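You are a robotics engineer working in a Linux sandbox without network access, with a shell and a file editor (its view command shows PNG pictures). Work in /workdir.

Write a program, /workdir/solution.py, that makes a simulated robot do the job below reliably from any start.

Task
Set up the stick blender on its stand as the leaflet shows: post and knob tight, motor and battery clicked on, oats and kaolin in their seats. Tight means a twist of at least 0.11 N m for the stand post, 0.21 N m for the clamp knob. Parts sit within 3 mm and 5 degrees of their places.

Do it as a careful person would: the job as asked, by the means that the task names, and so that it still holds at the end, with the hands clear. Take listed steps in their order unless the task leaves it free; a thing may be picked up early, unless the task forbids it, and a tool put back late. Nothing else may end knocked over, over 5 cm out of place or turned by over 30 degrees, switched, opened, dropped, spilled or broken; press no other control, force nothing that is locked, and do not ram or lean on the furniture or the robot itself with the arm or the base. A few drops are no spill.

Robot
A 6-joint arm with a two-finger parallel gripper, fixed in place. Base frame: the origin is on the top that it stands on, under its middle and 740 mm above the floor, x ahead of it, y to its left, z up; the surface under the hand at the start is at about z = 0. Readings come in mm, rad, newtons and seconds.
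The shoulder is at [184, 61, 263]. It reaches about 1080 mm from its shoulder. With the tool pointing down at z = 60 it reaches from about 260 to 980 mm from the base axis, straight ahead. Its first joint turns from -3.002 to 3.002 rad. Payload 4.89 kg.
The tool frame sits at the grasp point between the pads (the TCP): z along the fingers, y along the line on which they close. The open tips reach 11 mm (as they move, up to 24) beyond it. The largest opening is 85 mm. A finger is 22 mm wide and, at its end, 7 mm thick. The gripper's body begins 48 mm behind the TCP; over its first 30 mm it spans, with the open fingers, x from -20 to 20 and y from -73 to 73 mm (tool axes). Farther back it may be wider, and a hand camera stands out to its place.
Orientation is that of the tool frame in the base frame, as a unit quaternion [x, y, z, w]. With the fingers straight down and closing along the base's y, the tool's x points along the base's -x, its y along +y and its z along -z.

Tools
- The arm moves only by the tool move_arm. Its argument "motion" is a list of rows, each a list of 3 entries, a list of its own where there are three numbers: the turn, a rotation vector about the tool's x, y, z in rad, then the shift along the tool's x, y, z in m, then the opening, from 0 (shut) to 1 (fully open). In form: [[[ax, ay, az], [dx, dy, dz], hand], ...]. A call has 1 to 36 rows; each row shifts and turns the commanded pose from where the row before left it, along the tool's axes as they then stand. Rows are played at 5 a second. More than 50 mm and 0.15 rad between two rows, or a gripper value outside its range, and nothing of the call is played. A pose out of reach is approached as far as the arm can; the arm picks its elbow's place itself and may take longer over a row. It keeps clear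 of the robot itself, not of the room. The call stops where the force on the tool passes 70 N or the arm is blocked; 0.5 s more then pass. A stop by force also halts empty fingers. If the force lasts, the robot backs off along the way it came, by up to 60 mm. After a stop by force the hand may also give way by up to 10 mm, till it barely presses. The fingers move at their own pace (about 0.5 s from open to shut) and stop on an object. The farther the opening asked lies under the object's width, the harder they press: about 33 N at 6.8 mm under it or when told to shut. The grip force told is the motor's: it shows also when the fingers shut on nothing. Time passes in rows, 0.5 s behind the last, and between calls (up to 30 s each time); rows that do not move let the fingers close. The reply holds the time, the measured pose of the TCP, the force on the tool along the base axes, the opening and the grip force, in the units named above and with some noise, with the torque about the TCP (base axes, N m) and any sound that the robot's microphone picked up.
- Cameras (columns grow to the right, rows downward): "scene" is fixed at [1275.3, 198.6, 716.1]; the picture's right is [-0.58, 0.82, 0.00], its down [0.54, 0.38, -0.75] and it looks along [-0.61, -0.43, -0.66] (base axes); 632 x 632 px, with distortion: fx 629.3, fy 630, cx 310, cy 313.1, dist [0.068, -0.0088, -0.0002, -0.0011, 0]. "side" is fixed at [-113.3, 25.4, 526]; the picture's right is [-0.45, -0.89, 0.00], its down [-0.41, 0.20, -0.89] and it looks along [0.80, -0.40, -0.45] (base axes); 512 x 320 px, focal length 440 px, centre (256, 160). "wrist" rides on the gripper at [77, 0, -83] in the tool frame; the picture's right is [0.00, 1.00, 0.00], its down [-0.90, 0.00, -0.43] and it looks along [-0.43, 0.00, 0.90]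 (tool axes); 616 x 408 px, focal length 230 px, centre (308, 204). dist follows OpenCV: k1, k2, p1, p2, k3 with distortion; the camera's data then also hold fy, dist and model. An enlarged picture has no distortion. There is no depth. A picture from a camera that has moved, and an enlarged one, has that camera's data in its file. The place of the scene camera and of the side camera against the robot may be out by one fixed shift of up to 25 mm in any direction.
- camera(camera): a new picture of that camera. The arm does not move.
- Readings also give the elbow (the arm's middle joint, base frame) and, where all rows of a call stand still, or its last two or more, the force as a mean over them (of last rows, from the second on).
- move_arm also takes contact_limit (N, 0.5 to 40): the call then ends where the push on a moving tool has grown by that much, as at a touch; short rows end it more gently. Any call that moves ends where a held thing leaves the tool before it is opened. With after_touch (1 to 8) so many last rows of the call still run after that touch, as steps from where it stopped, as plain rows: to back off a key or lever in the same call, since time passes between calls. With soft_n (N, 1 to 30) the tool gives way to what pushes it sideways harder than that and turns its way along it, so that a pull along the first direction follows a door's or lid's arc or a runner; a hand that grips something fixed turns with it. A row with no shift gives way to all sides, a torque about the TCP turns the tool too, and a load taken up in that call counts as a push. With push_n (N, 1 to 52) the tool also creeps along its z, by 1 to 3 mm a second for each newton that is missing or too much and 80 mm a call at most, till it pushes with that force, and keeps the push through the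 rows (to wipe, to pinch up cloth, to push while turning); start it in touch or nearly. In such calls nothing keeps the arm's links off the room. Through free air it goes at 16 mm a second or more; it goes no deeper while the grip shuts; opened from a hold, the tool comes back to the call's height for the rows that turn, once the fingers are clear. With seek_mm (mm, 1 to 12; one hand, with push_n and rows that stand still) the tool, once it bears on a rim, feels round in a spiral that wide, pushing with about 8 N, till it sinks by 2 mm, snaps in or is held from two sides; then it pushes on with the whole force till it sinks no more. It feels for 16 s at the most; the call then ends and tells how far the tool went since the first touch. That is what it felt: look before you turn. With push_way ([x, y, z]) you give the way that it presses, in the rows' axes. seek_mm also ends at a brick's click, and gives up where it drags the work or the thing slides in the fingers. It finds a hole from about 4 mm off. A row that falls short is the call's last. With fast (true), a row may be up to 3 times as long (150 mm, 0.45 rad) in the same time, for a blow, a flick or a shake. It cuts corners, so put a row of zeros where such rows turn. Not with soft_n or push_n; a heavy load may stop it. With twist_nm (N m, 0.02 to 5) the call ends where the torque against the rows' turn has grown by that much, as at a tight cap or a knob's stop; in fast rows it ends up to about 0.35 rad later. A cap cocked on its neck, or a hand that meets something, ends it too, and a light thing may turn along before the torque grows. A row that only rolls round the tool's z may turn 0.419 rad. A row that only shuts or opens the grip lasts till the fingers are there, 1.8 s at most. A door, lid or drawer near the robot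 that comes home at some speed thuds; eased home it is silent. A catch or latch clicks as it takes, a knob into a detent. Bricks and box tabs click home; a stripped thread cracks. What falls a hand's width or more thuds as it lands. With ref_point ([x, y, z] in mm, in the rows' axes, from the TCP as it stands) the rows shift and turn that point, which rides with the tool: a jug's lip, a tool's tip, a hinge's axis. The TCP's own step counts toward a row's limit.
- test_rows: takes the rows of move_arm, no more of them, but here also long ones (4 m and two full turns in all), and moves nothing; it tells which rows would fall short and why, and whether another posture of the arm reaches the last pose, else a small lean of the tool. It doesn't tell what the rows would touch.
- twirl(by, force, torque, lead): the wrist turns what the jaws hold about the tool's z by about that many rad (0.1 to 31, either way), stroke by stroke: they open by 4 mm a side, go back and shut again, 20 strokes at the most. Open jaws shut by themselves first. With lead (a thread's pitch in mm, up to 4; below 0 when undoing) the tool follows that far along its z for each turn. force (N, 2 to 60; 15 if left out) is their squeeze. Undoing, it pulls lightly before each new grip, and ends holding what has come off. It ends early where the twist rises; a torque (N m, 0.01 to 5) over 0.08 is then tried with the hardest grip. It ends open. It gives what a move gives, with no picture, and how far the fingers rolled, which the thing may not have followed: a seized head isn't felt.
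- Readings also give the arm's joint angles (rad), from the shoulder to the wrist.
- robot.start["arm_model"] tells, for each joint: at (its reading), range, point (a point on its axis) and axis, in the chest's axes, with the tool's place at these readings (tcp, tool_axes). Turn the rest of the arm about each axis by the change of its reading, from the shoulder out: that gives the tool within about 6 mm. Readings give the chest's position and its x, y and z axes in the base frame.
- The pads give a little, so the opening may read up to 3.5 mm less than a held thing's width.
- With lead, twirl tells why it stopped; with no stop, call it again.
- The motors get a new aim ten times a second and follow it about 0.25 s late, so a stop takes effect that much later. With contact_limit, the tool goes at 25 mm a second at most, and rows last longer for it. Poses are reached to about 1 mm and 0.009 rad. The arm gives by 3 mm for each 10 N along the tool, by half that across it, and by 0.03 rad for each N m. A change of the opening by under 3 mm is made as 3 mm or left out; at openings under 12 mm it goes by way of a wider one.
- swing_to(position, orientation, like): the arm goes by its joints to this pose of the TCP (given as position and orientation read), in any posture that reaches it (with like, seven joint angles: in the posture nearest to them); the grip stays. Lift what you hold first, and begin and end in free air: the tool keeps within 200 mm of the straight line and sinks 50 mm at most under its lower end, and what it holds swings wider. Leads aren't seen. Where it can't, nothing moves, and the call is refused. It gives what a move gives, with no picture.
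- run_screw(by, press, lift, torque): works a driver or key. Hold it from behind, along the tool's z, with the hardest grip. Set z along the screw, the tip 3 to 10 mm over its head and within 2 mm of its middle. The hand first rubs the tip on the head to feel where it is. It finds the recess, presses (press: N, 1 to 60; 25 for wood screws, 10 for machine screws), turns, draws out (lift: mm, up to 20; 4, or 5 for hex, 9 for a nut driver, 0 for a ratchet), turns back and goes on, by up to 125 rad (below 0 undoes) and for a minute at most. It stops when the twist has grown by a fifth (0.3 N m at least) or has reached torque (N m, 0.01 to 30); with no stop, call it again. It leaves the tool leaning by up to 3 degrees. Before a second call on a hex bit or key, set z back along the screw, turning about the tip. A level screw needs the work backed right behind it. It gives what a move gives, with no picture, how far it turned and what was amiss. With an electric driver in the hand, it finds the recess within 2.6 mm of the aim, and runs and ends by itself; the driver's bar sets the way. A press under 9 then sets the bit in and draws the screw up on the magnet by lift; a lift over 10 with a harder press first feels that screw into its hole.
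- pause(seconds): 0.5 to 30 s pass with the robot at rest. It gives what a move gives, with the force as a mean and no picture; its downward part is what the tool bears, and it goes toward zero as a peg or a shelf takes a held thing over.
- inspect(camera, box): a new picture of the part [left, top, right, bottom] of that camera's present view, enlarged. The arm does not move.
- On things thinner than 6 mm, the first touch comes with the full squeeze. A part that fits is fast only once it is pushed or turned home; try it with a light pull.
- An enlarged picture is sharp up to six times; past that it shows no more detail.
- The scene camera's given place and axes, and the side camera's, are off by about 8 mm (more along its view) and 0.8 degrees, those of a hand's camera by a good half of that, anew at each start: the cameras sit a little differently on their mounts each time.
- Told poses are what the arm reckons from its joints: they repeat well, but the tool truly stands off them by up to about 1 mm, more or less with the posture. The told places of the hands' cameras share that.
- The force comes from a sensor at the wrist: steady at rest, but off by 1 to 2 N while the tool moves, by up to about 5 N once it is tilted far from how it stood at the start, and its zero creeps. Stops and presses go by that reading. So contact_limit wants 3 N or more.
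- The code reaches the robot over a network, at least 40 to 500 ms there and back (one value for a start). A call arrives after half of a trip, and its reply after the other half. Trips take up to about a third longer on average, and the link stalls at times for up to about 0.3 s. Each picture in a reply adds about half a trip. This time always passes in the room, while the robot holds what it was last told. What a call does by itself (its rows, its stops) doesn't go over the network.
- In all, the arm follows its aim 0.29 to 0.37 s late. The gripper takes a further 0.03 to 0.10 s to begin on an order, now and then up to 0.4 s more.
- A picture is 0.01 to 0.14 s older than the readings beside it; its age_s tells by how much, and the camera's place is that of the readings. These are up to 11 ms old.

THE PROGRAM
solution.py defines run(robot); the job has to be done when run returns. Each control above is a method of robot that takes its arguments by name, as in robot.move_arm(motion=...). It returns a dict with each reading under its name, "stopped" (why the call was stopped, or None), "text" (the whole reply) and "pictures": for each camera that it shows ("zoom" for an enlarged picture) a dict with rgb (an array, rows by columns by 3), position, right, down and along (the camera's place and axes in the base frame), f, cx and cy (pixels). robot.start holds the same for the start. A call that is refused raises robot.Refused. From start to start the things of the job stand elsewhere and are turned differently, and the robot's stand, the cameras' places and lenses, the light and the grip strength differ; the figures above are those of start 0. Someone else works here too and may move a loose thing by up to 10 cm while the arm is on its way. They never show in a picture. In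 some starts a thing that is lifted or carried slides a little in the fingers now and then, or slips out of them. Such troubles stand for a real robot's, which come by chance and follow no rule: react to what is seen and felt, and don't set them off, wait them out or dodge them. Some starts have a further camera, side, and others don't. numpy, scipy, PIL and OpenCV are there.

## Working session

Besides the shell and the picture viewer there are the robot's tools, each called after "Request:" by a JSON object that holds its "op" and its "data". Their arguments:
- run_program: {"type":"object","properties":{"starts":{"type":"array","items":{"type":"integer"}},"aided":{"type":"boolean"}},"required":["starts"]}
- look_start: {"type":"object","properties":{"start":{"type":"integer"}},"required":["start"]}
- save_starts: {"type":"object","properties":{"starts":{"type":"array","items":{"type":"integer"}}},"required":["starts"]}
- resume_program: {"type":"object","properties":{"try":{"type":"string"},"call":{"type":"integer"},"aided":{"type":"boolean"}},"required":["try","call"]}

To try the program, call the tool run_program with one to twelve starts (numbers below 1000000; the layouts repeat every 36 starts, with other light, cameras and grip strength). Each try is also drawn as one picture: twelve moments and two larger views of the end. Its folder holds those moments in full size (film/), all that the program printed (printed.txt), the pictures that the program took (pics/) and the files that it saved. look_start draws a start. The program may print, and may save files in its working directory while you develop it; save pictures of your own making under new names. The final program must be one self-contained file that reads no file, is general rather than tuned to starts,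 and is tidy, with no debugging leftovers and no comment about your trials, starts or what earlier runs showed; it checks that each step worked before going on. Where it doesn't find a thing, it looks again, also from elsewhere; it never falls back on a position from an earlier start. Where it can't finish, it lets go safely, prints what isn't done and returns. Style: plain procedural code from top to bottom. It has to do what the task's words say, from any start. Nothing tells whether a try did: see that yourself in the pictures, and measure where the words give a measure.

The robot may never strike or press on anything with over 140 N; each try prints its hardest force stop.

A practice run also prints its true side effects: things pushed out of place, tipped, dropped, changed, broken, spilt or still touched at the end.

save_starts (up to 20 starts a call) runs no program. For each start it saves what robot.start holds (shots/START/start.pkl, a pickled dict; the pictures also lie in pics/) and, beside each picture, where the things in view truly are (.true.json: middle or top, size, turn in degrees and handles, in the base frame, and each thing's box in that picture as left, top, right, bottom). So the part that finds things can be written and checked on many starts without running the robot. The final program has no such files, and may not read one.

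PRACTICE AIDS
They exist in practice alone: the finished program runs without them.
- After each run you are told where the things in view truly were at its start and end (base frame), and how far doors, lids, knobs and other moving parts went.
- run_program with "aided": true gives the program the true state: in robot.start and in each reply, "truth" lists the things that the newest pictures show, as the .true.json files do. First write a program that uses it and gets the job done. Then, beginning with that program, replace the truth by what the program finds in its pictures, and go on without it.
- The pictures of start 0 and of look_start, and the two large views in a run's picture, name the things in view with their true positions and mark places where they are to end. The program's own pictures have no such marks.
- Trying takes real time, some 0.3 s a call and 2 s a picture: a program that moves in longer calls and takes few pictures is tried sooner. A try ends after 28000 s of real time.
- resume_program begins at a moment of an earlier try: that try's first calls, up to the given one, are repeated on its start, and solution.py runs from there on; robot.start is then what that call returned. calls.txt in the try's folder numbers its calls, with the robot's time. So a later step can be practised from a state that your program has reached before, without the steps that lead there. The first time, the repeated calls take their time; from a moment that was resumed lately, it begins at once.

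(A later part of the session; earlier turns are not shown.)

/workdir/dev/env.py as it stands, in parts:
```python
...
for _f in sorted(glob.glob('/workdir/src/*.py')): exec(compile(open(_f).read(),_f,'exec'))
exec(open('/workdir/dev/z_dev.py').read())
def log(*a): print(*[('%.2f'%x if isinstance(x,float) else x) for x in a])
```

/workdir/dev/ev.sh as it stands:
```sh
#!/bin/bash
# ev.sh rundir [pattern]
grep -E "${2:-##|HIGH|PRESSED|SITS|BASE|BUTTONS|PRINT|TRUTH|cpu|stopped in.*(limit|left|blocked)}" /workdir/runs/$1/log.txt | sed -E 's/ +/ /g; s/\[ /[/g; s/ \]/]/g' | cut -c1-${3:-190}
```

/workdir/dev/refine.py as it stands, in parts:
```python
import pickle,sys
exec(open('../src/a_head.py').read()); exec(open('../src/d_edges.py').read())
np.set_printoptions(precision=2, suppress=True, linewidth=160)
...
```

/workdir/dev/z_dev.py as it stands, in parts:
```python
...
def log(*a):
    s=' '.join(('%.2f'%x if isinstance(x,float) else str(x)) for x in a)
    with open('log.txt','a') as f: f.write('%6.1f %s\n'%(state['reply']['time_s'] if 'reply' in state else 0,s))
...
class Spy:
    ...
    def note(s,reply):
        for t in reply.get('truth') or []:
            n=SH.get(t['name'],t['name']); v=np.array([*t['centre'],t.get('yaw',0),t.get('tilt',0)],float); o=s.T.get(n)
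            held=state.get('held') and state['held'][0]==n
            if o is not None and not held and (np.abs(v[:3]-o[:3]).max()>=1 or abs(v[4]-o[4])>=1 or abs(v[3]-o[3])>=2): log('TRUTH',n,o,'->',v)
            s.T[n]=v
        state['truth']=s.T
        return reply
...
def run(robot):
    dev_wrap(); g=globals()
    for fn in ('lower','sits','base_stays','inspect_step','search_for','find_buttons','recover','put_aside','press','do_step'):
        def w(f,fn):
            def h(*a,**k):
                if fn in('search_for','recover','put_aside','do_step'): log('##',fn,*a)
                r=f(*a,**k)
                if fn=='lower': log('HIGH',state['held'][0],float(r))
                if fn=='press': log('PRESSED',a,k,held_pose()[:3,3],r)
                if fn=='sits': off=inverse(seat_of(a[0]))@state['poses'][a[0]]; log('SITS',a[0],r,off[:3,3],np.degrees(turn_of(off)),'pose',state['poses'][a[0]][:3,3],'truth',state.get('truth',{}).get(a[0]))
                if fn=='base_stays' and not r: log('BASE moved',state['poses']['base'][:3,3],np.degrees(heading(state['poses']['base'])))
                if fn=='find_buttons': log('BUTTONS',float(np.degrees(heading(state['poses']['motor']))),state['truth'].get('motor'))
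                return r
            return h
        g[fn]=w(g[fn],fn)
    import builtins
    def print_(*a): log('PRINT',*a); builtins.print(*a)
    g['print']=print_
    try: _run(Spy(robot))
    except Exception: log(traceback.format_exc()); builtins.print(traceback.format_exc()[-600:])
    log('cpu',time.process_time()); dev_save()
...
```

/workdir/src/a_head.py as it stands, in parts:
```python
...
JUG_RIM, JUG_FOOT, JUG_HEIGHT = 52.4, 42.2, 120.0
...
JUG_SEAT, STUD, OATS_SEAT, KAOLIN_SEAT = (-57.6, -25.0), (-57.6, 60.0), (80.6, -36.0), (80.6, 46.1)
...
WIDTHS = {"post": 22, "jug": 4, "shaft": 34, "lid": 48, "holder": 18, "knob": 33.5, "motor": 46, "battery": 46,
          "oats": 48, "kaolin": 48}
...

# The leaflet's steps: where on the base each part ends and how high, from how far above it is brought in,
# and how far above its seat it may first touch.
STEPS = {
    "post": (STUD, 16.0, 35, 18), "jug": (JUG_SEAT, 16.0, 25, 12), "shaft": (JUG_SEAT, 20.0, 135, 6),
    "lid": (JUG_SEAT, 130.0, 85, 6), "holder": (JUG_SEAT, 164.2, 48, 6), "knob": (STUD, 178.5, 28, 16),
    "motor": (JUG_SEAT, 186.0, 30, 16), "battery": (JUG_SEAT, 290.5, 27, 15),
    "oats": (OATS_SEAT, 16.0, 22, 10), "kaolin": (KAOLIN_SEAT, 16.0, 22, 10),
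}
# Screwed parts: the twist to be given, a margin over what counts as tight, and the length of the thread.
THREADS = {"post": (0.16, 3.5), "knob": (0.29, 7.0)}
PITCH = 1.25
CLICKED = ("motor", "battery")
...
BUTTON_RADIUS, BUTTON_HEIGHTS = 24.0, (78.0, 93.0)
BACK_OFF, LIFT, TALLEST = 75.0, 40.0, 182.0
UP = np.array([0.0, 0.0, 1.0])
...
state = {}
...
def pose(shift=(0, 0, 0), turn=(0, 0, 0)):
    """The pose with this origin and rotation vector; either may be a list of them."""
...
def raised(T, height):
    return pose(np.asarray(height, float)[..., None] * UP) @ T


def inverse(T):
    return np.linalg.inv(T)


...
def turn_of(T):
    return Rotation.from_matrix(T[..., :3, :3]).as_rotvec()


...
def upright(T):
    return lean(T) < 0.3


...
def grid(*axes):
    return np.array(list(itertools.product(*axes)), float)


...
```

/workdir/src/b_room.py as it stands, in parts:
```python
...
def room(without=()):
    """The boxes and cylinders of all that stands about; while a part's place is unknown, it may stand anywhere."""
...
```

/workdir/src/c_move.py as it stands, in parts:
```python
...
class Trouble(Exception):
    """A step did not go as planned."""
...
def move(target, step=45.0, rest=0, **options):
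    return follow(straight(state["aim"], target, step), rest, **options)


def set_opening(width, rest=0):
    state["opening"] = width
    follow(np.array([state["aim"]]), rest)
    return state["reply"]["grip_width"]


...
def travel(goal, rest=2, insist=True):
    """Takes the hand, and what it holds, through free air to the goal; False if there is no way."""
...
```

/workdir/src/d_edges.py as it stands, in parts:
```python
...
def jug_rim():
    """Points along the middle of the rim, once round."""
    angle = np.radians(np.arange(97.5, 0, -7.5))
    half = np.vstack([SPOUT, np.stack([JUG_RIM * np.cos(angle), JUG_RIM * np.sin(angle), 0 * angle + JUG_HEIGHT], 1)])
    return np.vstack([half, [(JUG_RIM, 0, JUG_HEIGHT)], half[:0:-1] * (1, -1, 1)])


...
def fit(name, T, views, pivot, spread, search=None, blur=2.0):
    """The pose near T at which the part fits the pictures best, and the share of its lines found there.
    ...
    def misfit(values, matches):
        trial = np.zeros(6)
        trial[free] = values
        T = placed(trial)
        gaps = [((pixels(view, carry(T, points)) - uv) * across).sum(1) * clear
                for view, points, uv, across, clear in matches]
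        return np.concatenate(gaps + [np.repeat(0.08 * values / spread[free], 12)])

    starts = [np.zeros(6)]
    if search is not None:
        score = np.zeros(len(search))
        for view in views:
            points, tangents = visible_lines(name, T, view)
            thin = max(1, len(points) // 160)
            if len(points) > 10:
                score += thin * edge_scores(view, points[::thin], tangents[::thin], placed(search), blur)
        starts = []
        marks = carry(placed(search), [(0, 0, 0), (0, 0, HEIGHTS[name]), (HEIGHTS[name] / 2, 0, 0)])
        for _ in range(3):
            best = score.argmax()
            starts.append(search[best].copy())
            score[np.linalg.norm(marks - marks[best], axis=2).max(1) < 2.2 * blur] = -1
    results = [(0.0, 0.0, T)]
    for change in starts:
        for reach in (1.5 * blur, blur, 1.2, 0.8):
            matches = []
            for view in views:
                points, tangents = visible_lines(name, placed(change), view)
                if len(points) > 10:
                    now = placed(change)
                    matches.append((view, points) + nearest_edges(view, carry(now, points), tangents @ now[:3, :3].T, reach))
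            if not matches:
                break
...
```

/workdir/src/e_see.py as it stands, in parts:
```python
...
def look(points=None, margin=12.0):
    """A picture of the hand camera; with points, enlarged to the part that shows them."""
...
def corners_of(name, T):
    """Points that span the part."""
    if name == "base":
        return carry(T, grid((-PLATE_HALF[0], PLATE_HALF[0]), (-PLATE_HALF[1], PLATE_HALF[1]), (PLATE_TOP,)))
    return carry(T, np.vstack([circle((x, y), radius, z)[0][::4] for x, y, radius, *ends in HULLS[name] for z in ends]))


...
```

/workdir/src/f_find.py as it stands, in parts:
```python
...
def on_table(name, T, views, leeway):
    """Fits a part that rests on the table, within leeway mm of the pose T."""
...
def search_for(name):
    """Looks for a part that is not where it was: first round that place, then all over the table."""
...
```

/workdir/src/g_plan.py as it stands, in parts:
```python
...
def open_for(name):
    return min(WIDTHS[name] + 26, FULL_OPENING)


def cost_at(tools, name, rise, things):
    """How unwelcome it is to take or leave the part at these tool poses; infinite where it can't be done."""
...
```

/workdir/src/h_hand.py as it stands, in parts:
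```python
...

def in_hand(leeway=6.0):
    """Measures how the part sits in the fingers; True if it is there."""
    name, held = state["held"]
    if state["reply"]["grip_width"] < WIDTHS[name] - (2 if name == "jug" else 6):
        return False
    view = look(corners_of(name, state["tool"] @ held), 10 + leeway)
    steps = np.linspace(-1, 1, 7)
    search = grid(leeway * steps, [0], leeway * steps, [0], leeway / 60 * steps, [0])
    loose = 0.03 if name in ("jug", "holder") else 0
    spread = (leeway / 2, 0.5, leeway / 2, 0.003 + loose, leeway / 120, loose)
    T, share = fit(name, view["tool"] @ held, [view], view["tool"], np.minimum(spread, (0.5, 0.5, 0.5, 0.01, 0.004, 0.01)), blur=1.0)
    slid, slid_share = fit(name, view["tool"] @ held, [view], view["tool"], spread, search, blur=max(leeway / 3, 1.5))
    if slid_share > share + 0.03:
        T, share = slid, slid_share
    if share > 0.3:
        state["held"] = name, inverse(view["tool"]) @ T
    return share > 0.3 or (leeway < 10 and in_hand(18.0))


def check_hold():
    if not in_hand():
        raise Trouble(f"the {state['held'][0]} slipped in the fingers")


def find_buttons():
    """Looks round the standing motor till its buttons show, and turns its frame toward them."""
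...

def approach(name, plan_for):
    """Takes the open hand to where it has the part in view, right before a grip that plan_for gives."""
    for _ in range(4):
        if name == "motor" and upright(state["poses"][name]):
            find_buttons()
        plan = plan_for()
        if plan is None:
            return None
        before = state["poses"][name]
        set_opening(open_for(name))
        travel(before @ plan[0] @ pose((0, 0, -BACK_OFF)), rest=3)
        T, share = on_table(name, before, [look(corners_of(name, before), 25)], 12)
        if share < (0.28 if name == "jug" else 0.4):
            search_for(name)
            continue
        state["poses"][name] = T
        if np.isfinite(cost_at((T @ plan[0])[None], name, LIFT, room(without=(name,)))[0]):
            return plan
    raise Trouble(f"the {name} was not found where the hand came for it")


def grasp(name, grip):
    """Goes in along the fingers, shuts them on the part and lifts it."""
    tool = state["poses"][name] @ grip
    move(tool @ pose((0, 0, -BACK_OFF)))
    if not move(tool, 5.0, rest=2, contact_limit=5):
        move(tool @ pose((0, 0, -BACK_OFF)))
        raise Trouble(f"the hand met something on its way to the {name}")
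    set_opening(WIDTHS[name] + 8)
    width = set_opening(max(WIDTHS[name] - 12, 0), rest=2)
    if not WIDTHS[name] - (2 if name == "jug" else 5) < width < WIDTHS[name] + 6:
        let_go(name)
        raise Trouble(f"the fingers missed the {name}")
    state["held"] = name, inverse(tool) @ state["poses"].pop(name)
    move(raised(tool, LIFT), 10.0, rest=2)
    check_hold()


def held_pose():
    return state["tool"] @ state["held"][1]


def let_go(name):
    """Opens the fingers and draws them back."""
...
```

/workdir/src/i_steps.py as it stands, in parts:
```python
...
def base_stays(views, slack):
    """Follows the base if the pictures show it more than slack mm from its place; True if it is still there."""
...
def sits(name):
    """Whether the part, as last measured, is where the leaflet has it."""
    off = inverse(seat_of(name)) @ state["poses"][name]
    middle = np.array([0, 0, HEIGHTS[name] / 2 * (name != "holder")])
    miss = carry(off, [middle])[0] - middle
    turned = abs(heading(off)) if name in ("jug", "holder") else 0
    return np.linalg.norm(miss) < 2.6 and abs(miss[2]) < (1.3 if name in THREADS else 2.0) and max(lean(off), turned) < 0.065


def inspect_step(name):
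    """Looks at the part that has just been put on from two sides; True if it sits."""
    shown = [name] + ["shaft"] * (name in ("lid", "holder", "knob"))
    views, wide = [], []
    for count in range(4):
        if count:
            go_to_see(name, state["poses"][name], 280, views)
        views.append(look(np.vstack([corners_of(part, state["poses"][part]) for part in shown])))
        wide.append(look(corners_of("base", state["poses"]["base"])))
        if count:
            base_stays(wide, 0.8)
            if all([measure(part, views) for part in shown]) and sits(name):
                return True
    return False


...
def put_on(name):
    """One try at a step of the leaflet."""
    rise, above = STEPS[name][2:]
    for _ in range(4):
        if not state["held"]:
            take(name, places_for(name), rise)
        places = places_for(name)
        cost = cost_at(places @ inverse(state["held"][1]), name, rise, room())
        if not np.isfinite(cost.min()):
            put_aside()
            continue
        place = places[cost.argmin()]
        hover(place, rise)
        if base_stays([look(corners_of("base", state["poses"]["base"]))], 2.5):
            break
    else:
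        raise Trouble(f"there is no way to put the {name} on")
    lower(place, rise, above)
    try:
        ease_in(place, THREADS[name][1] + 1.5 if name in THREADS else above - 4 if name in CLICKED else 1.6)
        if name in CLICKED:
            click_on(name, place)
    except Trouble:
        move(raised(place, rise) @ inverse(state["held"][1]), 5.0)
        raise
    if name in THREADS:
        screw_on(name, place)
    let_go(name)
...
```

View /tmp/m.jpg

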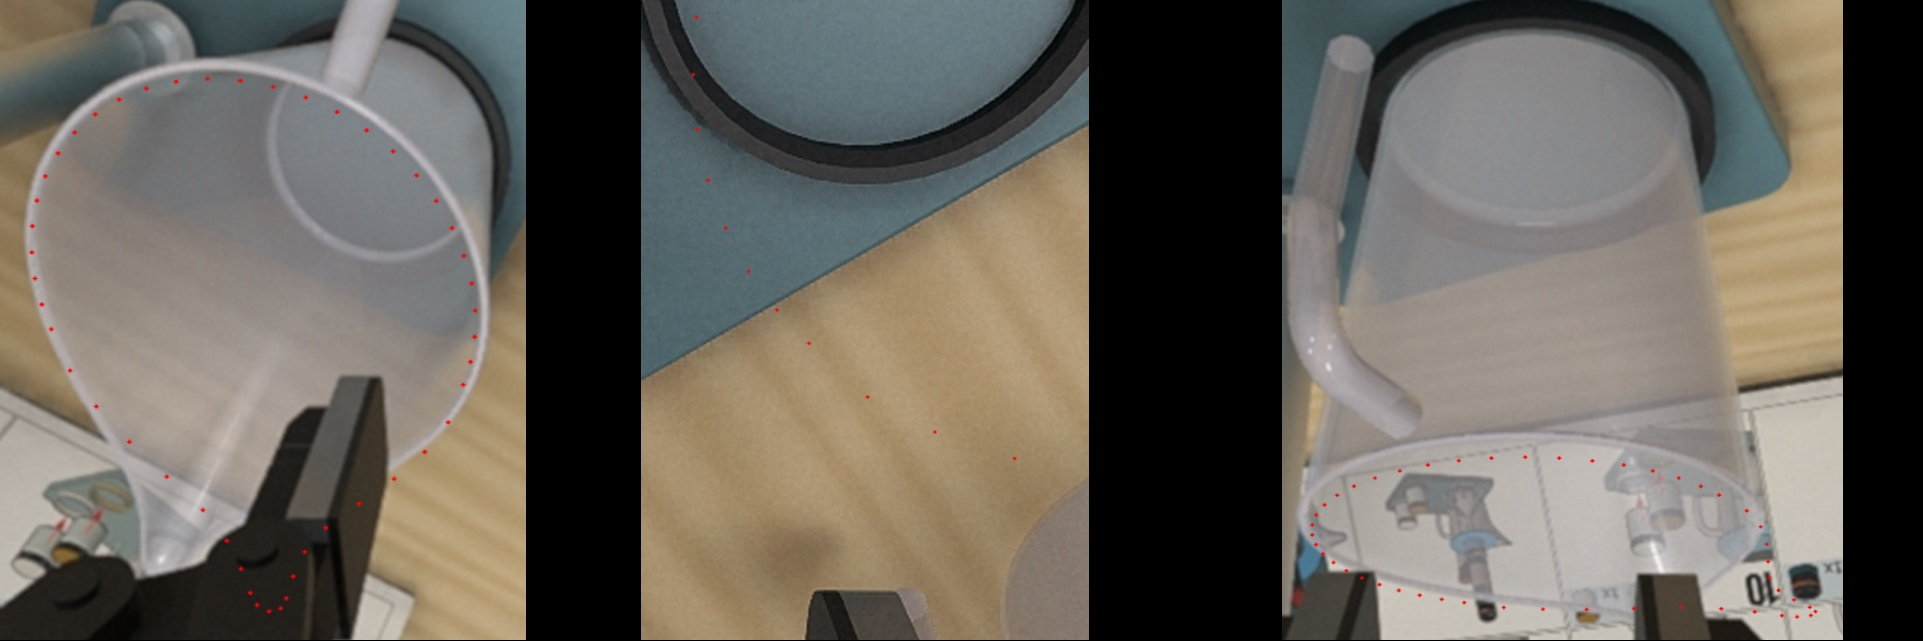

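```bash
cd /workdir; cat > dev/ed.py <<'E'
def sub(f,a,b,n=1):
    f='/workdir/'+f; s=open(f).read(); assert s.count(a)>=1,(f,a); open(f,'w').write(s.replace(a,b,n))
def redef(f,name,new):
    import re
    f='/workdir/'+f; s=open(f).read(); m=re.search(r'^def %s\(.*?(?=^def |^# ---|\Z)'%name,s,re.S|re.M); assert m,name
    open(f,'w').write(s[:m.start()]+(new.strip('\n')+'\n\n\n' if new else '')+s[m.end():])
E
python3 - <<'E'
exec(open('/workdir/dev/ed.py').read())
sub('src/a_head.py','''# The leaflet's steps: where on the base each part ends and how high, from how far above it is brought in,
# and how far above its seat it may first touch.''','''# The leaflet's steps: where on the base each part ends and how high, from how far above it is brought in,
# and how far above its seat it is still free.''')
sub('src/a_head.py','"lid": (JUG_SEAT, 130.0, 85, 6), "holder": (JUG_SEAT, 164.2, 48, 6)','"lid": (JUG_SEAT, 130.0, 85, 74), "holder": (JUG_SEAT, 164.2, 48, 40)')
sub('src/a_head.py','''# Screwed parts: the twist to be given, a margin over what counts as tight, and the length of the thread.
THREADS = {"post": (0.16, 3.5), "knob": (0.29, 7.0)}''','''# Screwed parts: the twist to be given and the length of the thread. The post gets more than the knob,
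# which would else turn it on and take the holder along.
THREADS = {"post": (0.36, 3.5), "knob": (0.27, 7.0)}''')
sub('src/d_edges.py','''    starts = [np.zeros(6)]
''','''    starts = [(np.zeros(6), min(blur, 1.2) if search is not None else blur)]
''')
sub('src/d_edges.py','''        starts = []
''','')
sub('src/d_edges.py','starts.append(search[best].copy())','starts.append((search[best].copy(), blur))')
sub('src/d_edges.py','''    for change in starts:
        for reach in (1.5 * blur, blur, 1.2, 0.8):''','''    for change, leeway in starts:
        for reach in (1.5 * leeway, leeway, 1.2, 0.8):''')
sub('src/d_edges.py','''    return np.vstack([half, [(JUG_RIM, 0, JUG_HEIGHT)], half[:0:-1] * (1, -1, 1)])''','''    return np.vstack([half, [(JUG_RIM, 0, JUG_HEIGHT)], half[:0:-1] * (1, -1, 1)]) + 1.5 * UP''')
sub('src/c_move.py','''def set_opening(''','''def settle(target):
    """Goes to the target and makes up for what the arm stays off it."""
    move(target, rest=2)
    for _ in range(3):
        off = inverse(state["tool"]) @ target
        if np.linalg.norm(off[:3, 3]) < 0.25 and np.linalg.norm(turn_of(off)) < 0.0015:
            return
        if np.linalg.norm(off[:3, 3]) > 4:
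            raise Trouble("the arm does not get to its aim")
        move(state["aim"] @ off, rest=2)


def set_opening(''')
redef('src/h_hand.py','in_hand','''
def in_hand(leeway=6.0):
    """Measures how the part sits in the fingers; True if it is there."""
    name, held = state["held"]
    if state["reply"]["grip_width"] < WIDTHS[name] - (2 if name == "jug" else 6):
        return False
    view = look(corners_of(name, state["tool"] @ held), 10 + leeway)
    steps = np.linspace(-1, 1, 7)
    search = grid(leeway * steps, [0], leeway * steps, [0], leeway / 60 * steps, [0])
    loose = 0.03 * (name in ("jug", "holder"))
    T, share = fit(name, view["tool"] @ held, [view], view["tool"], (0.5, loose * 15, 0.5, loose / 3, 0, loose / 3), blur=1.0)
    slid, slid_share = fit(name, view["tool"] @ held, [view], view["tool"], (leeway / 2, 0.5, leeway / 2, 0.003 + loose, leeway / 120, loose),
                           search, blur=max(leeway / 3, 1.5))
    if slid_share > share + 0.05:
        T, share = slid, slid_share
    if share > 0.3:
        state["held"] = name, inverse(view["tool"]) @ T
    return share > 0.3 or (leeway < 10 and in_hand(18.0))
''')
redef('src/h_hand.py','approach','''
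def still_there(name, leeway):
    """Measures a loose part again; True if it is within leeway mm of where it was."""
    before = state["poses"][name]
    T, share = on_table(name, before, [look(corners_of(name, before), 13 + leeway)], leeway)
    if share > (0.28 if name == "jug" else 0.4):
        state["poses"][name] = T
    return state["poses"][name] is T


def approach(name, plan_for):
    """Takes the open hand right before a grip that plan_for gives, with the part in view all along."""
    for _ in range(5):
        if name == "motor" and upright(state["poses"][name]):
            find_buttons()
        plan = plan_for()
        if plan is None:
            return None
        set_opening(open_for(name))
        travel(state["poses"][name] @ plan[0] @ pose((0, 0, -BACK_OFF)), rest=3)
        if still_there(name, 12):
            tool = state["poses"][name] @ plan[0]
            if not np.isfinite(cost_at(tool[None], name, LIFT, room(without=(name,)))[0]):
                continue
            move(tool @ pose((0, 0, -BACK_OFF)))
            if move(tool @ pose((0, 0, -NEAR)), 5.0, rest=2, contact_limit=4) and still_there(name, 3):
                return plan
            move(tool @ pose((0, 0, -BACK_OFF)), 15.0)
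        search_for(name)
    raise Trouble(f"the {name} was not found where the hand came for it")
''')
redef('src/h_hand.py','grasp','''
def grasp(name, grip):
    """Goes in along the fingers, shuts them on the part and lifts it."""
    tool = state["poses"][name] @ grip
    settle(tool @ pose((0, 0, -NEAR)))
    if not move(state["aim"] @ pose((0, 0, NEAR)), 4.0, rest=2, contact_limit=4):
        move(tool @ pose((0, 0, -BACK_OFF)), 15.0)
        raise Trouble(f"the hand met something on its way to the {name}")
    set_opening(WIDTHS[name] + 8)
    width = set_opening(max(WIDTHS[name] - 12, 0), rest=2)
    if not WIDTHS[name] - (2 if name == "jug" else 5) < width < WIDTHS[name] + 6:
        let_go(name)
        raise Trouble(f"the fingers missed the {name}")
    off = inverse(state["tool"]) @ tool
    slip = pose(off[:3, 3] * (1, 0, 1), turn_of(off) * (0, 1, 0))
    state["held"] = name, slip @ inverse(grip)
    del state["poses"][name]
    move(raised(state["aim"], LIFT), 10.0, rest=2)
    check_hold()
''')
redef('src/h_hand.py','lower','''
def lower(place, rise, free=6.0):
    """Takes the held part down till it touches; gives how high over its place it stopped."""
    tool = place @ inverse(state["held"][1])
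    move(raised(tool, rise))
    if move(raised(tool, free), 4.0, contact_limit=4):
        settle(raised(tool, free))
        if free < 20 or move(raised(state["aim"], 6 - free), 2.0, contact_limit=4):
            move(raised(state["aim"], -4 - (free if free < 20 else 6)), 1.0, contact_limit=4)
    return held_pose()[2, 3] - place[2, 3]
''')
sub('src/a_head.py','BACK_OFF, LIFT, TALLEST = 75.0, 40.0, 182.0','BACK_OFF, NEAR, LIFT, TALLEST = 75.0, 32.0, 40.0, 182.0')
sub('src/i_steps.py','base_stays(wide, 0.8)','base_stays(wide, 2.2)')
sub('src/i_steps.py','state["poses"]["base"]))], 2.5)','state["poses"]["base"]))], 3.0)')
sub('src/i_steps.py','abs(miss[2]) < (1.3 if name in THREADS else 2.0)','abs(miss[2]) < 2.3')
sub('src/i_steps.py','np.linalg.norm(miss) < 2.6','np.linalg.norm(miss[:2]) < 2.6')
sub('src/i_steps.py','''    rise, above = STEPS[name][2:]''','''    rise, free = STEPS[name][2:]''')
sub('src/i_steps.py','lower(place, rise, above)','lower(place, rise, free)')
sub('src/i_steps.py','else above - 4 if name in CLICKED else 1.6','else free - 5 if name in CLICKED else 2.0')
sub('dev/z_dev.py','''    import builtins
''','''    lk=g['look']; VS=[]
    def look_(*a,**k):
        import sys
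        v=lk(*a,**k); w={k:x for k,x in v.items() if k not in('lab','rgb')}
        w.update(jpg=cv2.imencode('.jpg',v['rgb'],[1,96,cv2.IMWRITE_JPEG_SAMPLING_FACTOR,cv2.IMWRITE_JPEG_SAMPLING_FACTOR_444])[1].tobytes(),t=state['reply']['time_s'],who=sys._getframe(1).f_code.co_name,poses=dict(state['poses']),truth=dict(state.get('truth',{})))
        with open('views.pkl','ab') as f: pickle.dump(w,f)
        return v
    g['look']=look_
    st=g['settle']
    def settle_(T):
        st(T); e=inverse(T)@state['tool']; a=inverse(T)@state['aim']; log('SETTLE left',e[:3,3],turn_of(e)*1000,'aim',a[:3,3],turn_of(a)*1000)
    g['settle']=settle_
    import builtins
''')
sub('dev/z_dev.py',"(np.abs(v[:3]-o[:3]).max()>=1 or abs(v[4]-o[4])>=1 or abs(v[3]-o[3])>=2): log('TRUTH',n,o,'->',v)\n            s.T[n]=v","(np.abs(v[:3]-s.L[n][:3]).max()>=3 or abs(v[4]-s.L[n][4])>=3): log('TRUTH',n,s.L[n],'->',v); s.L[n]=v\n            if o is None or held: s.L[n]=v\n            s.T[n]=v")
sub('dev/z_dev.py',"s.T={};","s.T={}; s.L={};")
E
dev/build.sh z_dev.py
```

```text
(no output)
```

Request:
{"op": "run_program", "data": {"starts": [1,4,5,6,7,15], "aided": true}}

```text
start 1: the program ran to its end; ended at 1276 s after 500 calls; force stops 0; side effects: none; picture: runs/017_start1/film.png
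truly, at the start (base frame, mm): blender stand base middle [805.0, -249.0, 15.0], turned 95.0 degrees; blending jug middle [1025.0, -381.0, 60.0], turned -83.0 degrees; stand blender shaft middle [950.0, -218.0, 90.0], turned 180.0 degrees; splash lid middle [551.0, -420.0, 17.0], turned 175.0 degrees; holder arm middle [617.0, -92.0, 7.0], turned -93.0 degrees; oats dose jar middle [466.0, -188.0, 28.0], turned -130.0 degrees; kaolin dose jar middle [367.0, -296.0, 28.0], turned 111.0 degrees; stand post middle [522.0, -310.0, 13.0], turned -30.0 degrees; clamp knob middle [360.0, -170.0, 11.0], turned 138.0 degrees; blender motor middle [961.0, -147.0, 23.0], turned 168.0 degrees; battery pack middle [647.0, -304.0, 22.0], turned -13.0 degrees; letter a block middle [305.0, -183.0, 12.0], turned 180.0 degrees; letter t block middle [250.0, -183.0, 12.0], turned 180.0 degrees; letter n block middle [305.0, -248.0, 12.0], turned -90.0 degrees; letter l block middle [250.0, -248.0, 12.0], turned 0.0 degrees; lock wedge middle [195.0, -293.0, 11.0], turned 180.0 degrees
truly, at the end (base frame, mm): blender stand base middle [805.0, -249.0, 15.0], turned 95.0 degrees; blending jug middle [836.0, -308.0, 76.0], turned 89.0 degrees; stand blender shaft middle [836.0, -302.0, 110.0], turned 172.0 degrees; splash lid middle [836.0, -304.0, 147.0], turned -177.0 degrees; holder arm middle [798.0, -307.0, 171.0], turned 96.0 degrees; oats dose jar middle [834.0, -165.0, 44.0], turned -139.0 degrees; kaolin dose jar middle [753.0, -173.0, 44.0], turned 145.0 degrees; stand post middle [751.0, -311.0, 104.0], turned 114.0 degrees; clamp knob middle [751.0, -311.0, 189.0], turned 156.0 degrees; blender motor middle [836.0, -302.0, 244.0], turned -174.0 degrees; battery pack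 middle [836.0, -302.0, 313.0], turned 7.0 degrees
truly, parts that move: light switch rocker turns from -7 (shut) to 7 (open) degrees: 7 at the start, 7 to 7 on the way, 7 at the end
The blender is set up.

start 4: the program ran to its end; ended at 176 s after 66 calls; force stops 0; side effects: none; picture: runs/017_start4/film.png
truly, at the start (base frame, mm): blender stand base middle [633.0, -282.0, 15.0], turned -93.0 degrees; blending jug middle [859.0, -326.0, 60.0], turned -164.0 degrees; stand blender shaft middle [807.0, -128.0, 90.0], turned -157.0 degrees; splash lid middle [417.0, -412.0, 17.0], turned -178.0 degrees; holder arm middle [454.0, -304.0, 7.0], turned 94.0 degrees; oats dose jar middle [280.0, -288.0, 28.0], turned 37.0 degrees; kaolin dose jar middle [452.0, -225.0, 28.0], turned 162.0 degrees; stand post middle [304.0, -464.0, 13.0], turned 145.0 degrees; clamp knob middle [523.0, -106.0, 11.0], turned -22.0 degrees; blender motor middle [947.0, -76.0, 23.0], turned -151.0 degrees; battery pack middle [385.0, 3.0, 22.0], turned -75.0 degrees; letter a block middle [205.0, -183.0, 12.0], turned 180.0 degrees; letter n block middle [205.0, -248.0, 12.0], turned -90.0 degrees; letter t block middle [150.0, -183.0, 12.0], turned 180.0 degrees
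truly, at the end (base frame, mm): blender stand base middle [633.0, -282.0, 15.0], turned -93.0 degrees; blending jug middle [859.0, -326.0, 60.0], turned -164.0 degrees; stand blender shaft middle [807.0, -128.0, 90.0], turned -157.0 degrees; splash lid middle [417.0, -412.0, 17.0], turned -178.0 degrees; holder arm middle [454.0, -304.0, 7.0], turned 94.0 degrees; oats dose jar middle [280.0, -288.0, 28.0], turned 37.0 degrees; kaolin dose jar middle [452.0, -225.0, 28.0], turned 162.0 degrees; stand post middle [304.0, -464.0, 13.0], turned 145.0 degrees; clamp knob middle [523.0, -106.0, 11.0], turned -22.0 degrees; blender motor middle [947.0, -76.0, 23.0], turned -151.0 degrees; battery pack middle [385.0, 3.0, 22.0], turned -75.0 degrees
truly, parts that move: light switch rocker turns from -7 (shut) to 7 (open) degrees: 7 at the start, 7 to 7 on the way, 7 at the end
there is no way to take the post; trying again
there is no way to take the post; trying again
there is no way to take the post; trying again
there is no way to take the post; trying again
there is no way to take the post; trying again
Stopped: the post could not be put on
Not done: post, jug, shaft, lid, holder, knob, motor, battery, oats, kaolin

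start 5: the program ran to its end; ended at 1638 s after 564 calls; force stops 0; side effects: none; picture: runs/017_start5/film.png
truly, at the start (base frame, mm): blender stand base middle [733.0, -187.0, 15.0], turned 104.0 degrees; blending jug middle [968.0, -269.0, 60.0], turned -66.0 degrees; stand blender shaft middle [903.0, -53.0, 90.0], turned 157.0 degrees; splash lid middle [530.0, -363.0, 17.0], turned 180.0 degrees; holder arm middle [483.0, -76.0, 7.0], turned 61.0 degrees; oats dose jar middle [428.0, -365.0, 28.0], turned -98.0 degrees; kaolin dose jar middle [461.0, -229.0, 28.0], turned 163.0 degrees; stand post middle [712.0, -393.0, 13.0], turned -159.0 degrees; clamp knob middle [557.0, -266.0, 11.0], turned -149.0 degrees; blender motor middle [1018.0, -55.0, 23.0], turned -158.0 degrees; battery pack middle [369.0, -194.0, 22.0], turned -80.0 degrees; letter n block middle [305.0, -198.0, 12.0], turned -90.0 degrees; letter a block middle [305.0, -133.0, 12.0], turned 180.0 degrees; letter l block middle [250.0, -198.0, 12.0], turned 0.0 degrees; letter t block middle [250.0, -133.0, 12.0], turned 180.0 degrees; lock wedge middle [195.0, -243.0, 11.0], turned 180.0 degrees
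truly, at the end (base frame, mm): blender stand base middle [732.0, -186.0, 15.0], turned 103.0 degrees; blending jug middle [770.0, -239.0, 76.0], turned 105.0 degrees; stand blender shaft middle [768.0, -231.0, 110.0], turned 143.0 degrees; splash lid middle [768.0, -233.0, 147.0], turned -165.0 degrees; holder arm middle [733.0, -243.0, 171.0], turned 107.0 degrees; oats dose jar middle [428.0, -365.0, 28.0], turned -98.0 degrees; kaolin dose jar middle [461.0, -229.0, 28.0], turned 163.0 degrees; stand post middle [687.0, -256.0, 104.0], turned -74.0 degrees; clamp knob middle [687.0, -256.0, 189.0], turned -126.0 degrees; blender motor middle [768.0, -231.0, 244.0], turned 101.0 degrees; battery pack middle [369.0, -194.0, 22.0], turned -80.0 degrees
truly, parts that move: light switch rocker turns from -7 (shut) to 7 (open) degrees: 7 at the start, 7 to 7 on the way, 7 at the end
the motor does not sit in its place; trying again
the motor does not sit in its place; trying again
the motor does not sit in its place; trying again
the motor does not sit in its place; trying again
the motor does not sit in its place; trying again
Stopped: the motor could not be put on
Not done: motor, battery, oats, kaolin

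start 6: the program ran to its end; ended at 770 s after 226 calls; force stops 0; side effects: none; picture: runs/017_start6/film.png
truly, at the start (base frame, mm): blender stand base middle [788.0, -305.0, 15.0], turned 92.0 degrees; blending jug middle [1023.0, -336.0, 60.0], turned -152.0 degrees; stand blender shaft middle [1017.0, -136.0, 90.0], turned 161.0 degrees; splash lid middle [619.0, -370.0, 17.0], turned 175.0 degrees; holder arm middle [603.0, -53.0, 7.0], turned 118.0 degrees; oats dose jar middle [470.0, -411.0, 28.0], turned -157.0 degrees; kaolin dose jar middle [590.0, -158.0, 28.0], turned -50.0 degrees; stand post middle [852.0, -27.0, 13.0], turned 29.0 degrees; clamp knob middle [718.0, -66.0, 11.0], turned -143.0 degrees; blender motor middle [891.0, -122.0, 23.0], turned 18.0 degrees; battery pack middle [457.0, -79.0, 22.0], turned -46.0 degrees; letter a block middle [355.0, -133.0, 12.0], turned 180.0 degrees; letter n block middle [355.0, -198.0, 12.0], turned -90.0 degrees
truly, at the end (base frame, mm): blender stand base middle [780.0, -313.0, 15.0], turned 95.0 degrees; blending jug middle [1023.0, -336.0, 60.0], turned -152.0 degrees; stand blender shaft middle [1017.0, -136.0, 90.0], turned 161.0 degrees; splash lid middle [619.0, -370.0, 17.0], turned 175.0 degrees; holder arm middle [603.0, -53.0, 7.0], turned 118.0 degrees; oats dose jar middle [470.0, -411.0, 28.0], turned -157.0 degrees; kaolin dose jar middle [590.0, -158.0, 28.0], turned -50.0 degrees; stand post middle [725.0, -375.0, 104.0], turned 5.0 degrees; clamp knob middle [718.0, -66.0, 11.0], turned -143.0 degrees; blender motor middle [891.0, -122.0, 23.0], turned 18.0 degrees; battery pack middle [457.0, -79.0, 22.0], turned -46.0 degrees
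truly, parts that move: light switch rocker turns from -7 (shut) to 7 (open) degrees: 7 at the start, 7 to 7 on the way, 7 at the end
the post slipped in the fingers; trying again
the post does not get tight; trying again
the arm was stopped on its way; trying again
there is no way to take the post; trying again
there is no way to take the post; trying again
Stopped: the post could not be put on
Not done: post, jug, shaft, lid, holder, knob, motor, battery, oats, kaolin

start 7: the program ran to its end; ended at 152 s after 66 calls; force stops 0; side effects: none; picture: runs/017_start7/film.png
truly, at the start (base frame, mm): blender stand base middle [811.0, -332.0, 15.0], turned -177.0 degrees; blending jug middle [1064.0, -353.0, 60.0], turned -33.0 degrees; stand blender shaft middle [954.0, -144.0, 90.0], turned 179.0 degrees; splash lid middle [580.0, -413.0, 17.0], turned 180.0 degrees; holder arm middle [608.0, -267.0, 7.0], turned 179.0 degrees; oats dose jar middle [458.0, -491.0, 28.0], turned -107.0 degrees; kaolin dose jar middle [485.0, -224.0, 28.0], turned 17.0 degrees; stand post middle [701.0, -129.0, 13.0], turned 26.0 degrees; clamp knob middle [649.0, -637.0, 11.0], turned 79.0 degrees; blender motor middle [767.0, -156.0, 23.0], turned 34.0 degrees; battery pack middle [497.0, -141.0, 22.0], turned -57.0 degrees; letter a block middle [355.0, -183.0, 12.0], turned 180.0 degrees; letter t block middle [300.0, -183.0, 12.0], turned 180.0 degrees; letter n block middle [355.0, -248.0, 12.0], turned -90.0 degrees; letter l block middle [300.0, -248.0, 12.0], turned 0.0 degrees
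truly, at the end (base frame, mm): blender stand base middle [811.0, -332.0, 15.0], turned -177.0 degrees; blending jug middle [1064.0, -353.0, 60.0], turned -33.0 degrees; stand blender shaft middle [954.0, -144.0, 90.0], turned 179.0 degrees; splash lid middle [580.0, -413.0, 17.0], turned 180.0 degrees; holder arm middle [608.0, -267.0, 7.0], turned 179.0 degrees; oats dose jar middle [458.0, -491.0, 28.0], turned -107.0 degrees; kaolin dose jar middle [485.0, -224.0, 28.0], turned 17.0 degrees; stand post middle [701.0, -129.0, 13.0], turned 26.0 degrees; clamp knob middle [649.0, -637.0, 11.0], turned 79.0 degrees; blender motor middle [767.0, -156.0, 23.0], turned 34.0 degrees; battery pack middle [497.0, -141.0, 22.0], turned -57.0 degrees
truly, parts that move: light switch rocker turns from -7 (shut) to 7 (open) degrees: 7 at the start, 7 to 7 on the way, 7 at the end
there is no way to take the post; trying again
there is no way to take the post; trying again
there is no way to take the post; trying again
there is no way to take the post; trying again
there is no way to take the post; trying again
Stopped: the post could not be put on
Not done: post, jug, shaft, lid, holder, knob, motor, battery, oats, kaolin

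start 15: the program ran to its end; ended at 1232 s after 527 calls; force stops 0; side effects: none; picture: runs/017_start15/film.png
truly, at the start (base frame, mm): blender stand base middle [237.0, -635.0, 15.0], turned -134.0 degrees; blending jug middle [354.0, -850.0, 60.0], turned 137.0 degrees; stand blender shaft middle [490.0, -601.0, 90.0], turned 172.0 degrees; splash lid middle [38.0, -543.0, 17.0], turned 139.0 degrees; holder arm middle [144.0, -488.0, 7.0], turned -139.0 degrees; oats dose jar middle [-119.0, -641.0, 28.0], turned 46.0 degrees; kaolin dose jar middle [211.0, -326.0, 28.0], turned -106.0 degrees; stand post middle [249.0, -438.0, 13.0], turned -143.0 degrees; clamp knob middle [406.0, -472.0, 11.0], turned 53.0 degrees; blender motor middle [398.0, -679.0, 23.0], turned -164.0 degrees; battery pack middle [103.0, -308.0, 22.0], turned 79.0 degrees; letter n block middle [5.0, -285.0, 12.0], turned -135.0 degrees; letter l block middle [-34.0, -246.0, 12.0], turned -45.0 degrees; letter a block middle [51.0, -239.0, 12.0], turned 135.0 degrees; lock wedge middle [-105.0, -239.0, 11.0], turned 135.0 degrees; soap stamp leaflet middle [-305.0, -355.0, 133.0], turned 135.0 degrees
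truly, at the end (base frame, mm): blender stand base middle [237.0, -635.0, 15.0], turned -134.0 degrees; blending jug middle [261.0, -575.0, 76.0], turned -133.0 degrees; stand blender shaft middle [257.0, -578.0, 110.0], turned 143.0 degrees; splash lid middle [256.0, -579.0, 147.0], turned 97.0 degrees; holder arm middle [284.0, -603.0, 171.0], turned -132.0 degrees; oats dose jar middle [-119.0, -641.0, 28.0], turned 46.0 degrees; kaolin dose jar middle [211.0, -326.0, 28.0], turned -106.0 degrees; stand post middle [320.0, -636.0, 104.0], turned 65.0 degrees; clamp knob middle [320.0, -636.0, 189.0], turned 8.0 degrees; blender motor middle [257.0, -578.0, 244.0], turned -134.0 degrees; battery pack middle [257.0, -578.0, 313.0], turned 50.0 degrees
truly, parts that move: light switch rocker turns from -7 (shut) to 7 (open) degrees: 7 at the start, 7 to 7 on the way, 7 at the end
the motor does not sit in its place; trying again
the motor does not sit in its place; trying again
there is no way to take the oats; trying again
there is no way to take the oats; trying again
there is no way to take the oats; trying again
there is no way to take the oats; trying again
there is no way to take the oats; trying again
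Stopped: the oats could not be put on
Not done: oats, kaolin
```

```bash
cd /workdir; dev/ev.sh 017_start1 "HIGH|SITS|BASE|BUTT|TRUTH|PRINT|screw_on<" 175 | sed 's/screw_on<put_on.*w [0-9.]* //'; dev/ev.sh 017_start1 SETTLE | sed -n '1~3p'
```

```text
 167.1 HIGH post 0.21
 219.8 HIGH post 2.99
 222.9 TRUTH post [751. -312. 108. 110. 0.] -> [751. -311. 104. -87. 0.]
 285.8 fingers rolled: 16.005 | strokes: 7
 332.1 the twist at the wrist rose to the torque asked for fingers rolled: 3.857 | st
 341.6 SITS post True [-0.26 0.16 0.53] [-0.15 -0.22 -165.] pose [751.1 -310.89 16.53] truth [751. -311. 104. 113. 0.]
 367.9 TRUTH jug [1025. -381. 60. -83. 0.] -> [1028. -387. 61. -92. 1.]
 393.3 HIGH jug -0.91
 455.9 HIGH jug 1.17
 466.5 SITS jug True [-0.78 -0.95 0.75] [-0.64 0.81 -0.33] pose [836.9 -303.55 16.75] truth [836. -309. 76. 87. 0.]
 523.0 HIGH shaft 0.15
 532.8 SITS shaft True [0.96 0.93 0.61] [-0.02 -0.1 -105.] pose [834.87 -301.99 20.61] truth [835. -303. 110. 170. 0.]
 592.7 HIGH lid 0.82
 602.6 SITS lid True [-0.24 0.11 0.15] [-0.25 -0.28 -90.] pose [835.8 -303.1 130.15] truth [836. -304. 147. -179. 0.]
 660.6 HIGH holder 0.34
 669.8 SITS holder True [0.83 0.18 0.48] [0.2 -1.54 0.2] pose [835.64 -302.05 164.68] truth [799. -307. 171. 96. 0.]
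 722.7 HIGH knob 7.60
 725.8 TRUTH knob [751. -311. 196. 173. 0.] -> [751. -311. 193. -23. 0.]
 792.8 fingers rolled: 16.005 | strokes: 7
 794.4 TRUTH knob [751. -311. 193. -23. 0.] -> [751. -311. 190. 141. 0.]
 859.3 fingers rolled: 16.005 | strokes: 7
 860.9 TRUTH jug [835. -310. 76. 86. 1.] -> [835. -307. 76. 88. 0.]
 899.1 the twist at the wrist rose to the torque asked for fingers rolled: 5.986 | st
 908.2 SITS knob True [0.29 0.65 0.35] [0.45 -0.11 -60.] pose [750.57 -310.38 178.85] truth [751. -311. 189. 156. 0.]
 961.9 HIGH motor 1.21
 998.5 BUTTONS 180.00 [600. -101. 58. 0. 0.]
1052.7 HIGH motor 2.64
1072.5 SITS motor True [-0.25 1.68 -0.17] [0.15 -0.1 -0.] pose [835.48 -301.21 185.83] truth [835. -302. 244. -174. 0.]
1123.7 HIGH battery 6.22
1143.0 SITS battery True [1.76 0.7 1.48] [0.13 0.08 -75.] pose [835.03 -301.17 291.98] truth [836. -302. 313. 7. 0.]
1192.7 HIGH oats 4.07
1206.1 SITS oats True [-0. 0.75 0.74] [-0.07 0.92 -105.] pose [833.49 -164.3 16.74] truth [834. -165. 44. -139. 0.]
1255.3 HIGH kaolin 4.22
1269.1 SITS kaolin True [-0.58 0.38 0.13] [0.63 0.81 -60.] pose [752.15 -172.33 16.13] truth [753. -173. 44. 145. 0.]
1276.2 PRINT The blender is set up.
 137.5 SETTLE left [-0.34 0.21 -0.63] [1.25 2.07 0.04] aim [-0.3 -0.61 -0.59] [3.69 0.23 2.56]
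 215.5 SETTLE left [-0.55 -0.23 0.41] [-2.96 0.92 0.01] aim [-0.2 0.03 -0.13] [-2.41 1.32 -1.9]
 418.3 SETTLE left [-0.03 0.06 -0.19] [4.56 1.43 -2.21] aim [-0.12 -0.03 -0.72] [7.13 0.78 0.09]
 520.4 SETTLE left [-0.06 0.21 0.37] [0.88 -0.75 2.55] aim [-1.29 -0.98 -1.56] [0.03 1.81 0.38]
 625.3 SETTLE left [0.4 -0.43 0.6] [0.12 4. -0.45] aim [-0.69 -0.24 0.69] [3.94 -2.12 1.35]
 719.8 SETTLE left [-0.36 -0.52 -0.11] [7.49 -2.51 1.77] aim [-0.44 0.92 0.82] [7.26 3. -3.08]
1019.5 SETTLE left [-0.14 0.09 0.] [0. -0. 1.62] aim [0.19 -0.07 -0.4] [-0. 0. -4.86]
1120.4 SETTLE left [-0.1 -0.49 0.3] [-5.98 -1.13 1.2] aim [0.4 0.46 0.91] [-0.47 1.29 2.39]
1226.9 SETTLE left [-0.75 0.48 0.1] [4.2 -4.73 -4.44] aim [1. -0.65 -2.21] [2.23 -8.21 2.63]
```

```bash
cd /workdir; ls -la runs/017_start*/views.pkl | cut -c24-; dev/ev.sh 017_start5 "HIGH|SITS|BASE|BUTT|TRUTH|PRINT|screw_on<" 175 | sed 's/screw_on<put_on.*w [0-9.]* //' | head -36 | cut -c1-130;  dev/ev.sh 017_start6 "HIGH|SITS|BASE|BUTT|TRUTH|PRINT|screw_on<|stopped" 300 | sed 's/screw_on<put_on.*w [0-9.]* //' | head -32 | cut -c1-170
```

```text
t 11007018 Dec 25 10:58 runs/017_start1/views.pkl
t 17006286 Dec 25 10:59 runs/017_start15/views.pkl
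t  2621196 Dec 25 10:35 runs/017_start4/views.pkl
t 13118071 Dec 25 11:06 runs/017_start5/views.pkl
t  7381050 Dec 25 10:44 runs/017_start6/views.pkl
t  3456894 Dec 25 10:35 runs/017_start7/views.pkl
 199.2 HIGH post 0.29
 261.0 HIGH post 3.42
 264.6 TRUTH post [688. -257. 108. -76. 0.] -> [687. -257. 104. 88. 0.]
 325.7 fingers rolled: 16.005 | strokes: 7
 364.3 the twist at the wrist rose to the torque asked for fingers rolled: 3.595 | str
 375.8 SITS post True [0.51 0.56 -1.84] [0.01 -0.14 -0.] pose [687.44 -256.48 14.16] truth [687. -256. 104. -76. 0.]
 441.5 HIGH jug 0.25
 452.6 SITS jug True [-0.17 -0.41 -0.37] [-0.16 -0.55 1.19] pose [771.1 -236.66 15.63] truth [773. -242. 76. 105. 0.]
 518.0 HIGH shaft 0.86
 529.8 SITS shaft True [0.75 -0.26 -0.78] [0.19 -0.14 -120.] pose [770.74 -235.79 19.22] truth [771. -236. 110. 141. 0.]
 598.6 HIGH lid 0.60
 610.4 SITS lid True [-0.85 0.19 -0.67] [-0.16 -0.16 -90.] pose [770.68 -237.46 129.33] truth [771. -237. 147. -166. 0.]
 674.1 HIGH holder 0.12
 685.7 SITS holder True [0.63 0.31 -1.21] [-0.58 0.54 0.52] pose [770.21 -236.05 162.99] truth [734. -245. 171. 104. 0.]
 745.7 HIGH knob 7.46
 749.6 TRUTH knob [687. -256. 196. -106. 0.] -> [687. -256. 193. 58. 0.]
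 816.6 fingers rolled: 16.005 | strokes: 7
 818.4 TRUTH knob [687. -256. 193. 58. 0.] -> [687. -256. 190. -138. 0.]
 885.5 fingers rolled: 16.005 | strokes: 7
 887.3 TRUTH jug [773. -241. 77. 104. 2.] -> [770. -239. 76. 105. 0.]
 887.3 TRUTH shaft [771. -236. 110. 141. 0.] -> [768. -231. 110. 144. 0.]
 887.3 TRUTH lid [771. -237. 147. -166. 0.] -> [768. -233. 147. -164. 0.]
 887.3 TRUTH holder [734. -245. 172. 104. 1.] -> [733. -242. 171. 107. 0.]
 926.5 the twist at the wrist rose to the torque asked for fingers rolled: 5.864 | st
 937.4 BASE moved [731.49 -186.18 0.] 103.27
 937.4 SITS knob True [-0.46 -0.71 -1.05] [-0.38 0.1 -59.48] pose [687.1 -256.29 177.45] truth [687. -256. 189. -125. 0.]
1000.0 HIGH motor 1.16
1020.0 BUTTONS -57.74 [520. -41. 58. 31. 0.]
1079.4 HIGH motor 2.26
1102.8 SITS motor False [0.77 5.49 -0.51] [0.09 0.15 0.] pose [768.53 -230.99 185.49] truth [768. -231. 244. 102. 0.]
1111.2 SITS motor False [0.71 5.51 -1.] [0.2 0.1 -0.] pose [768.47 -230.98 185.] truth [768. -231. 244. 102. 0.]
1120.9 SITS motor False [0.63 5.63 -0.89] [0.19 0.19 -0.] pose [768.36 -230.88 185.11] truth [768. -231. 244. 102. 0.]
1120.9 PRINT the motor does not sit in its place; trying again
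1146.2 BUTTONS 15.27 [768. -231. 244. 102. 0.]
1177.2 TRUTH shaft [768. -231. 110. 144. 0.] -> [768. -231. 149. 144. 0.]
1179.6 TRUTH shaft [768. -231. 149. 144. 0.] -> [769. -231. 139. 142. 0.]
 174.6 move<lower [495. -259.6 88.3] F [0.2, 3.4, -0.5] T [-0.12, 0.07, 0.45] w 22.00 stopped in row 8: the force on the tool changed by as much as was asked; th 
 174.6 HIGH post 0.25
 205.9 PRINT the post slipped in the fingers; trying again
 270.0 move<lower [729.2 -363.6 156.6] F [-0.4, 0.2, -3.0] T [-0.02, 0.02, 0.01] w 21.60 stopped in row 16: the force on the tool changed by as much as was asked; t 
 270.0 HIGH post 3.45
 272.9 TRUTH post [730. -365. 108. 2. 0.] -> [730. -365. 104. 164. 0.]
 332.6 fingers rolled: 16.005 | strokes: 7
 361.6 it turns too hard, or the strokes slip, at about 0.34 N m fingers rolled: 3.648 | strokes: 4
 422.6 fingers rolled: 13.963 | strokes: 5
 460.8 it turns too hard, or the strokes slip, at about 0.34 N m fingers rolled: 3.176 | strokes: 4
 489.0 it turns too hard, or the strokes slip, at about 0.32 N m fingers rolled: 2.653 | strokes: 4
 518.9 it turns too hard, or the strokes slip, at about 0.33 N m fingers rolled: 2.827 | strokes: 4
 547.1 it turns too hard, or the strokes slip, at about 0.32 N m fingers rolled: 2.653 | strokes: 4
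 579.4 it turns too hard, or the strokes slip, at about 0.32 N m fingers rolled: 3.264 | strokes: 4
 584.2 PRINT the post does not get tight; trying again
 607.1 TRUTH base [788. -305. 15. 92. 0.] -> [769. -319. 33. 91. 9.]
 609.1 TRUTH base [769. -319. 33. 91. 9.] -> [769. -313. 30. 89. 8.]
 612.3 TRUTH base [769. -313. 30. 89. 8.] -> [780. -313. 15. 95. 0.]
 618.1 travel<go_to_see [760. -321.5 312.5] F [0.3, 0.0, -1.0] T [0.01, 0.06, 0.0] w 10.00 stopped in row 4: the held thing left the tool; the commanded pose is now t 
 618.1 PRINT the arm was stopped on its way; trying again
 762.5 PRINT there is no way to take the post; trying again
 765.6 PRINT there is no way to take the post; trying again
 767.6 PRINT Stopped: the post could not be put on
 770.0 PRINT Not done: post, jug, shaft, lid, holder, knob, motor, battery, oats, kaolin
```

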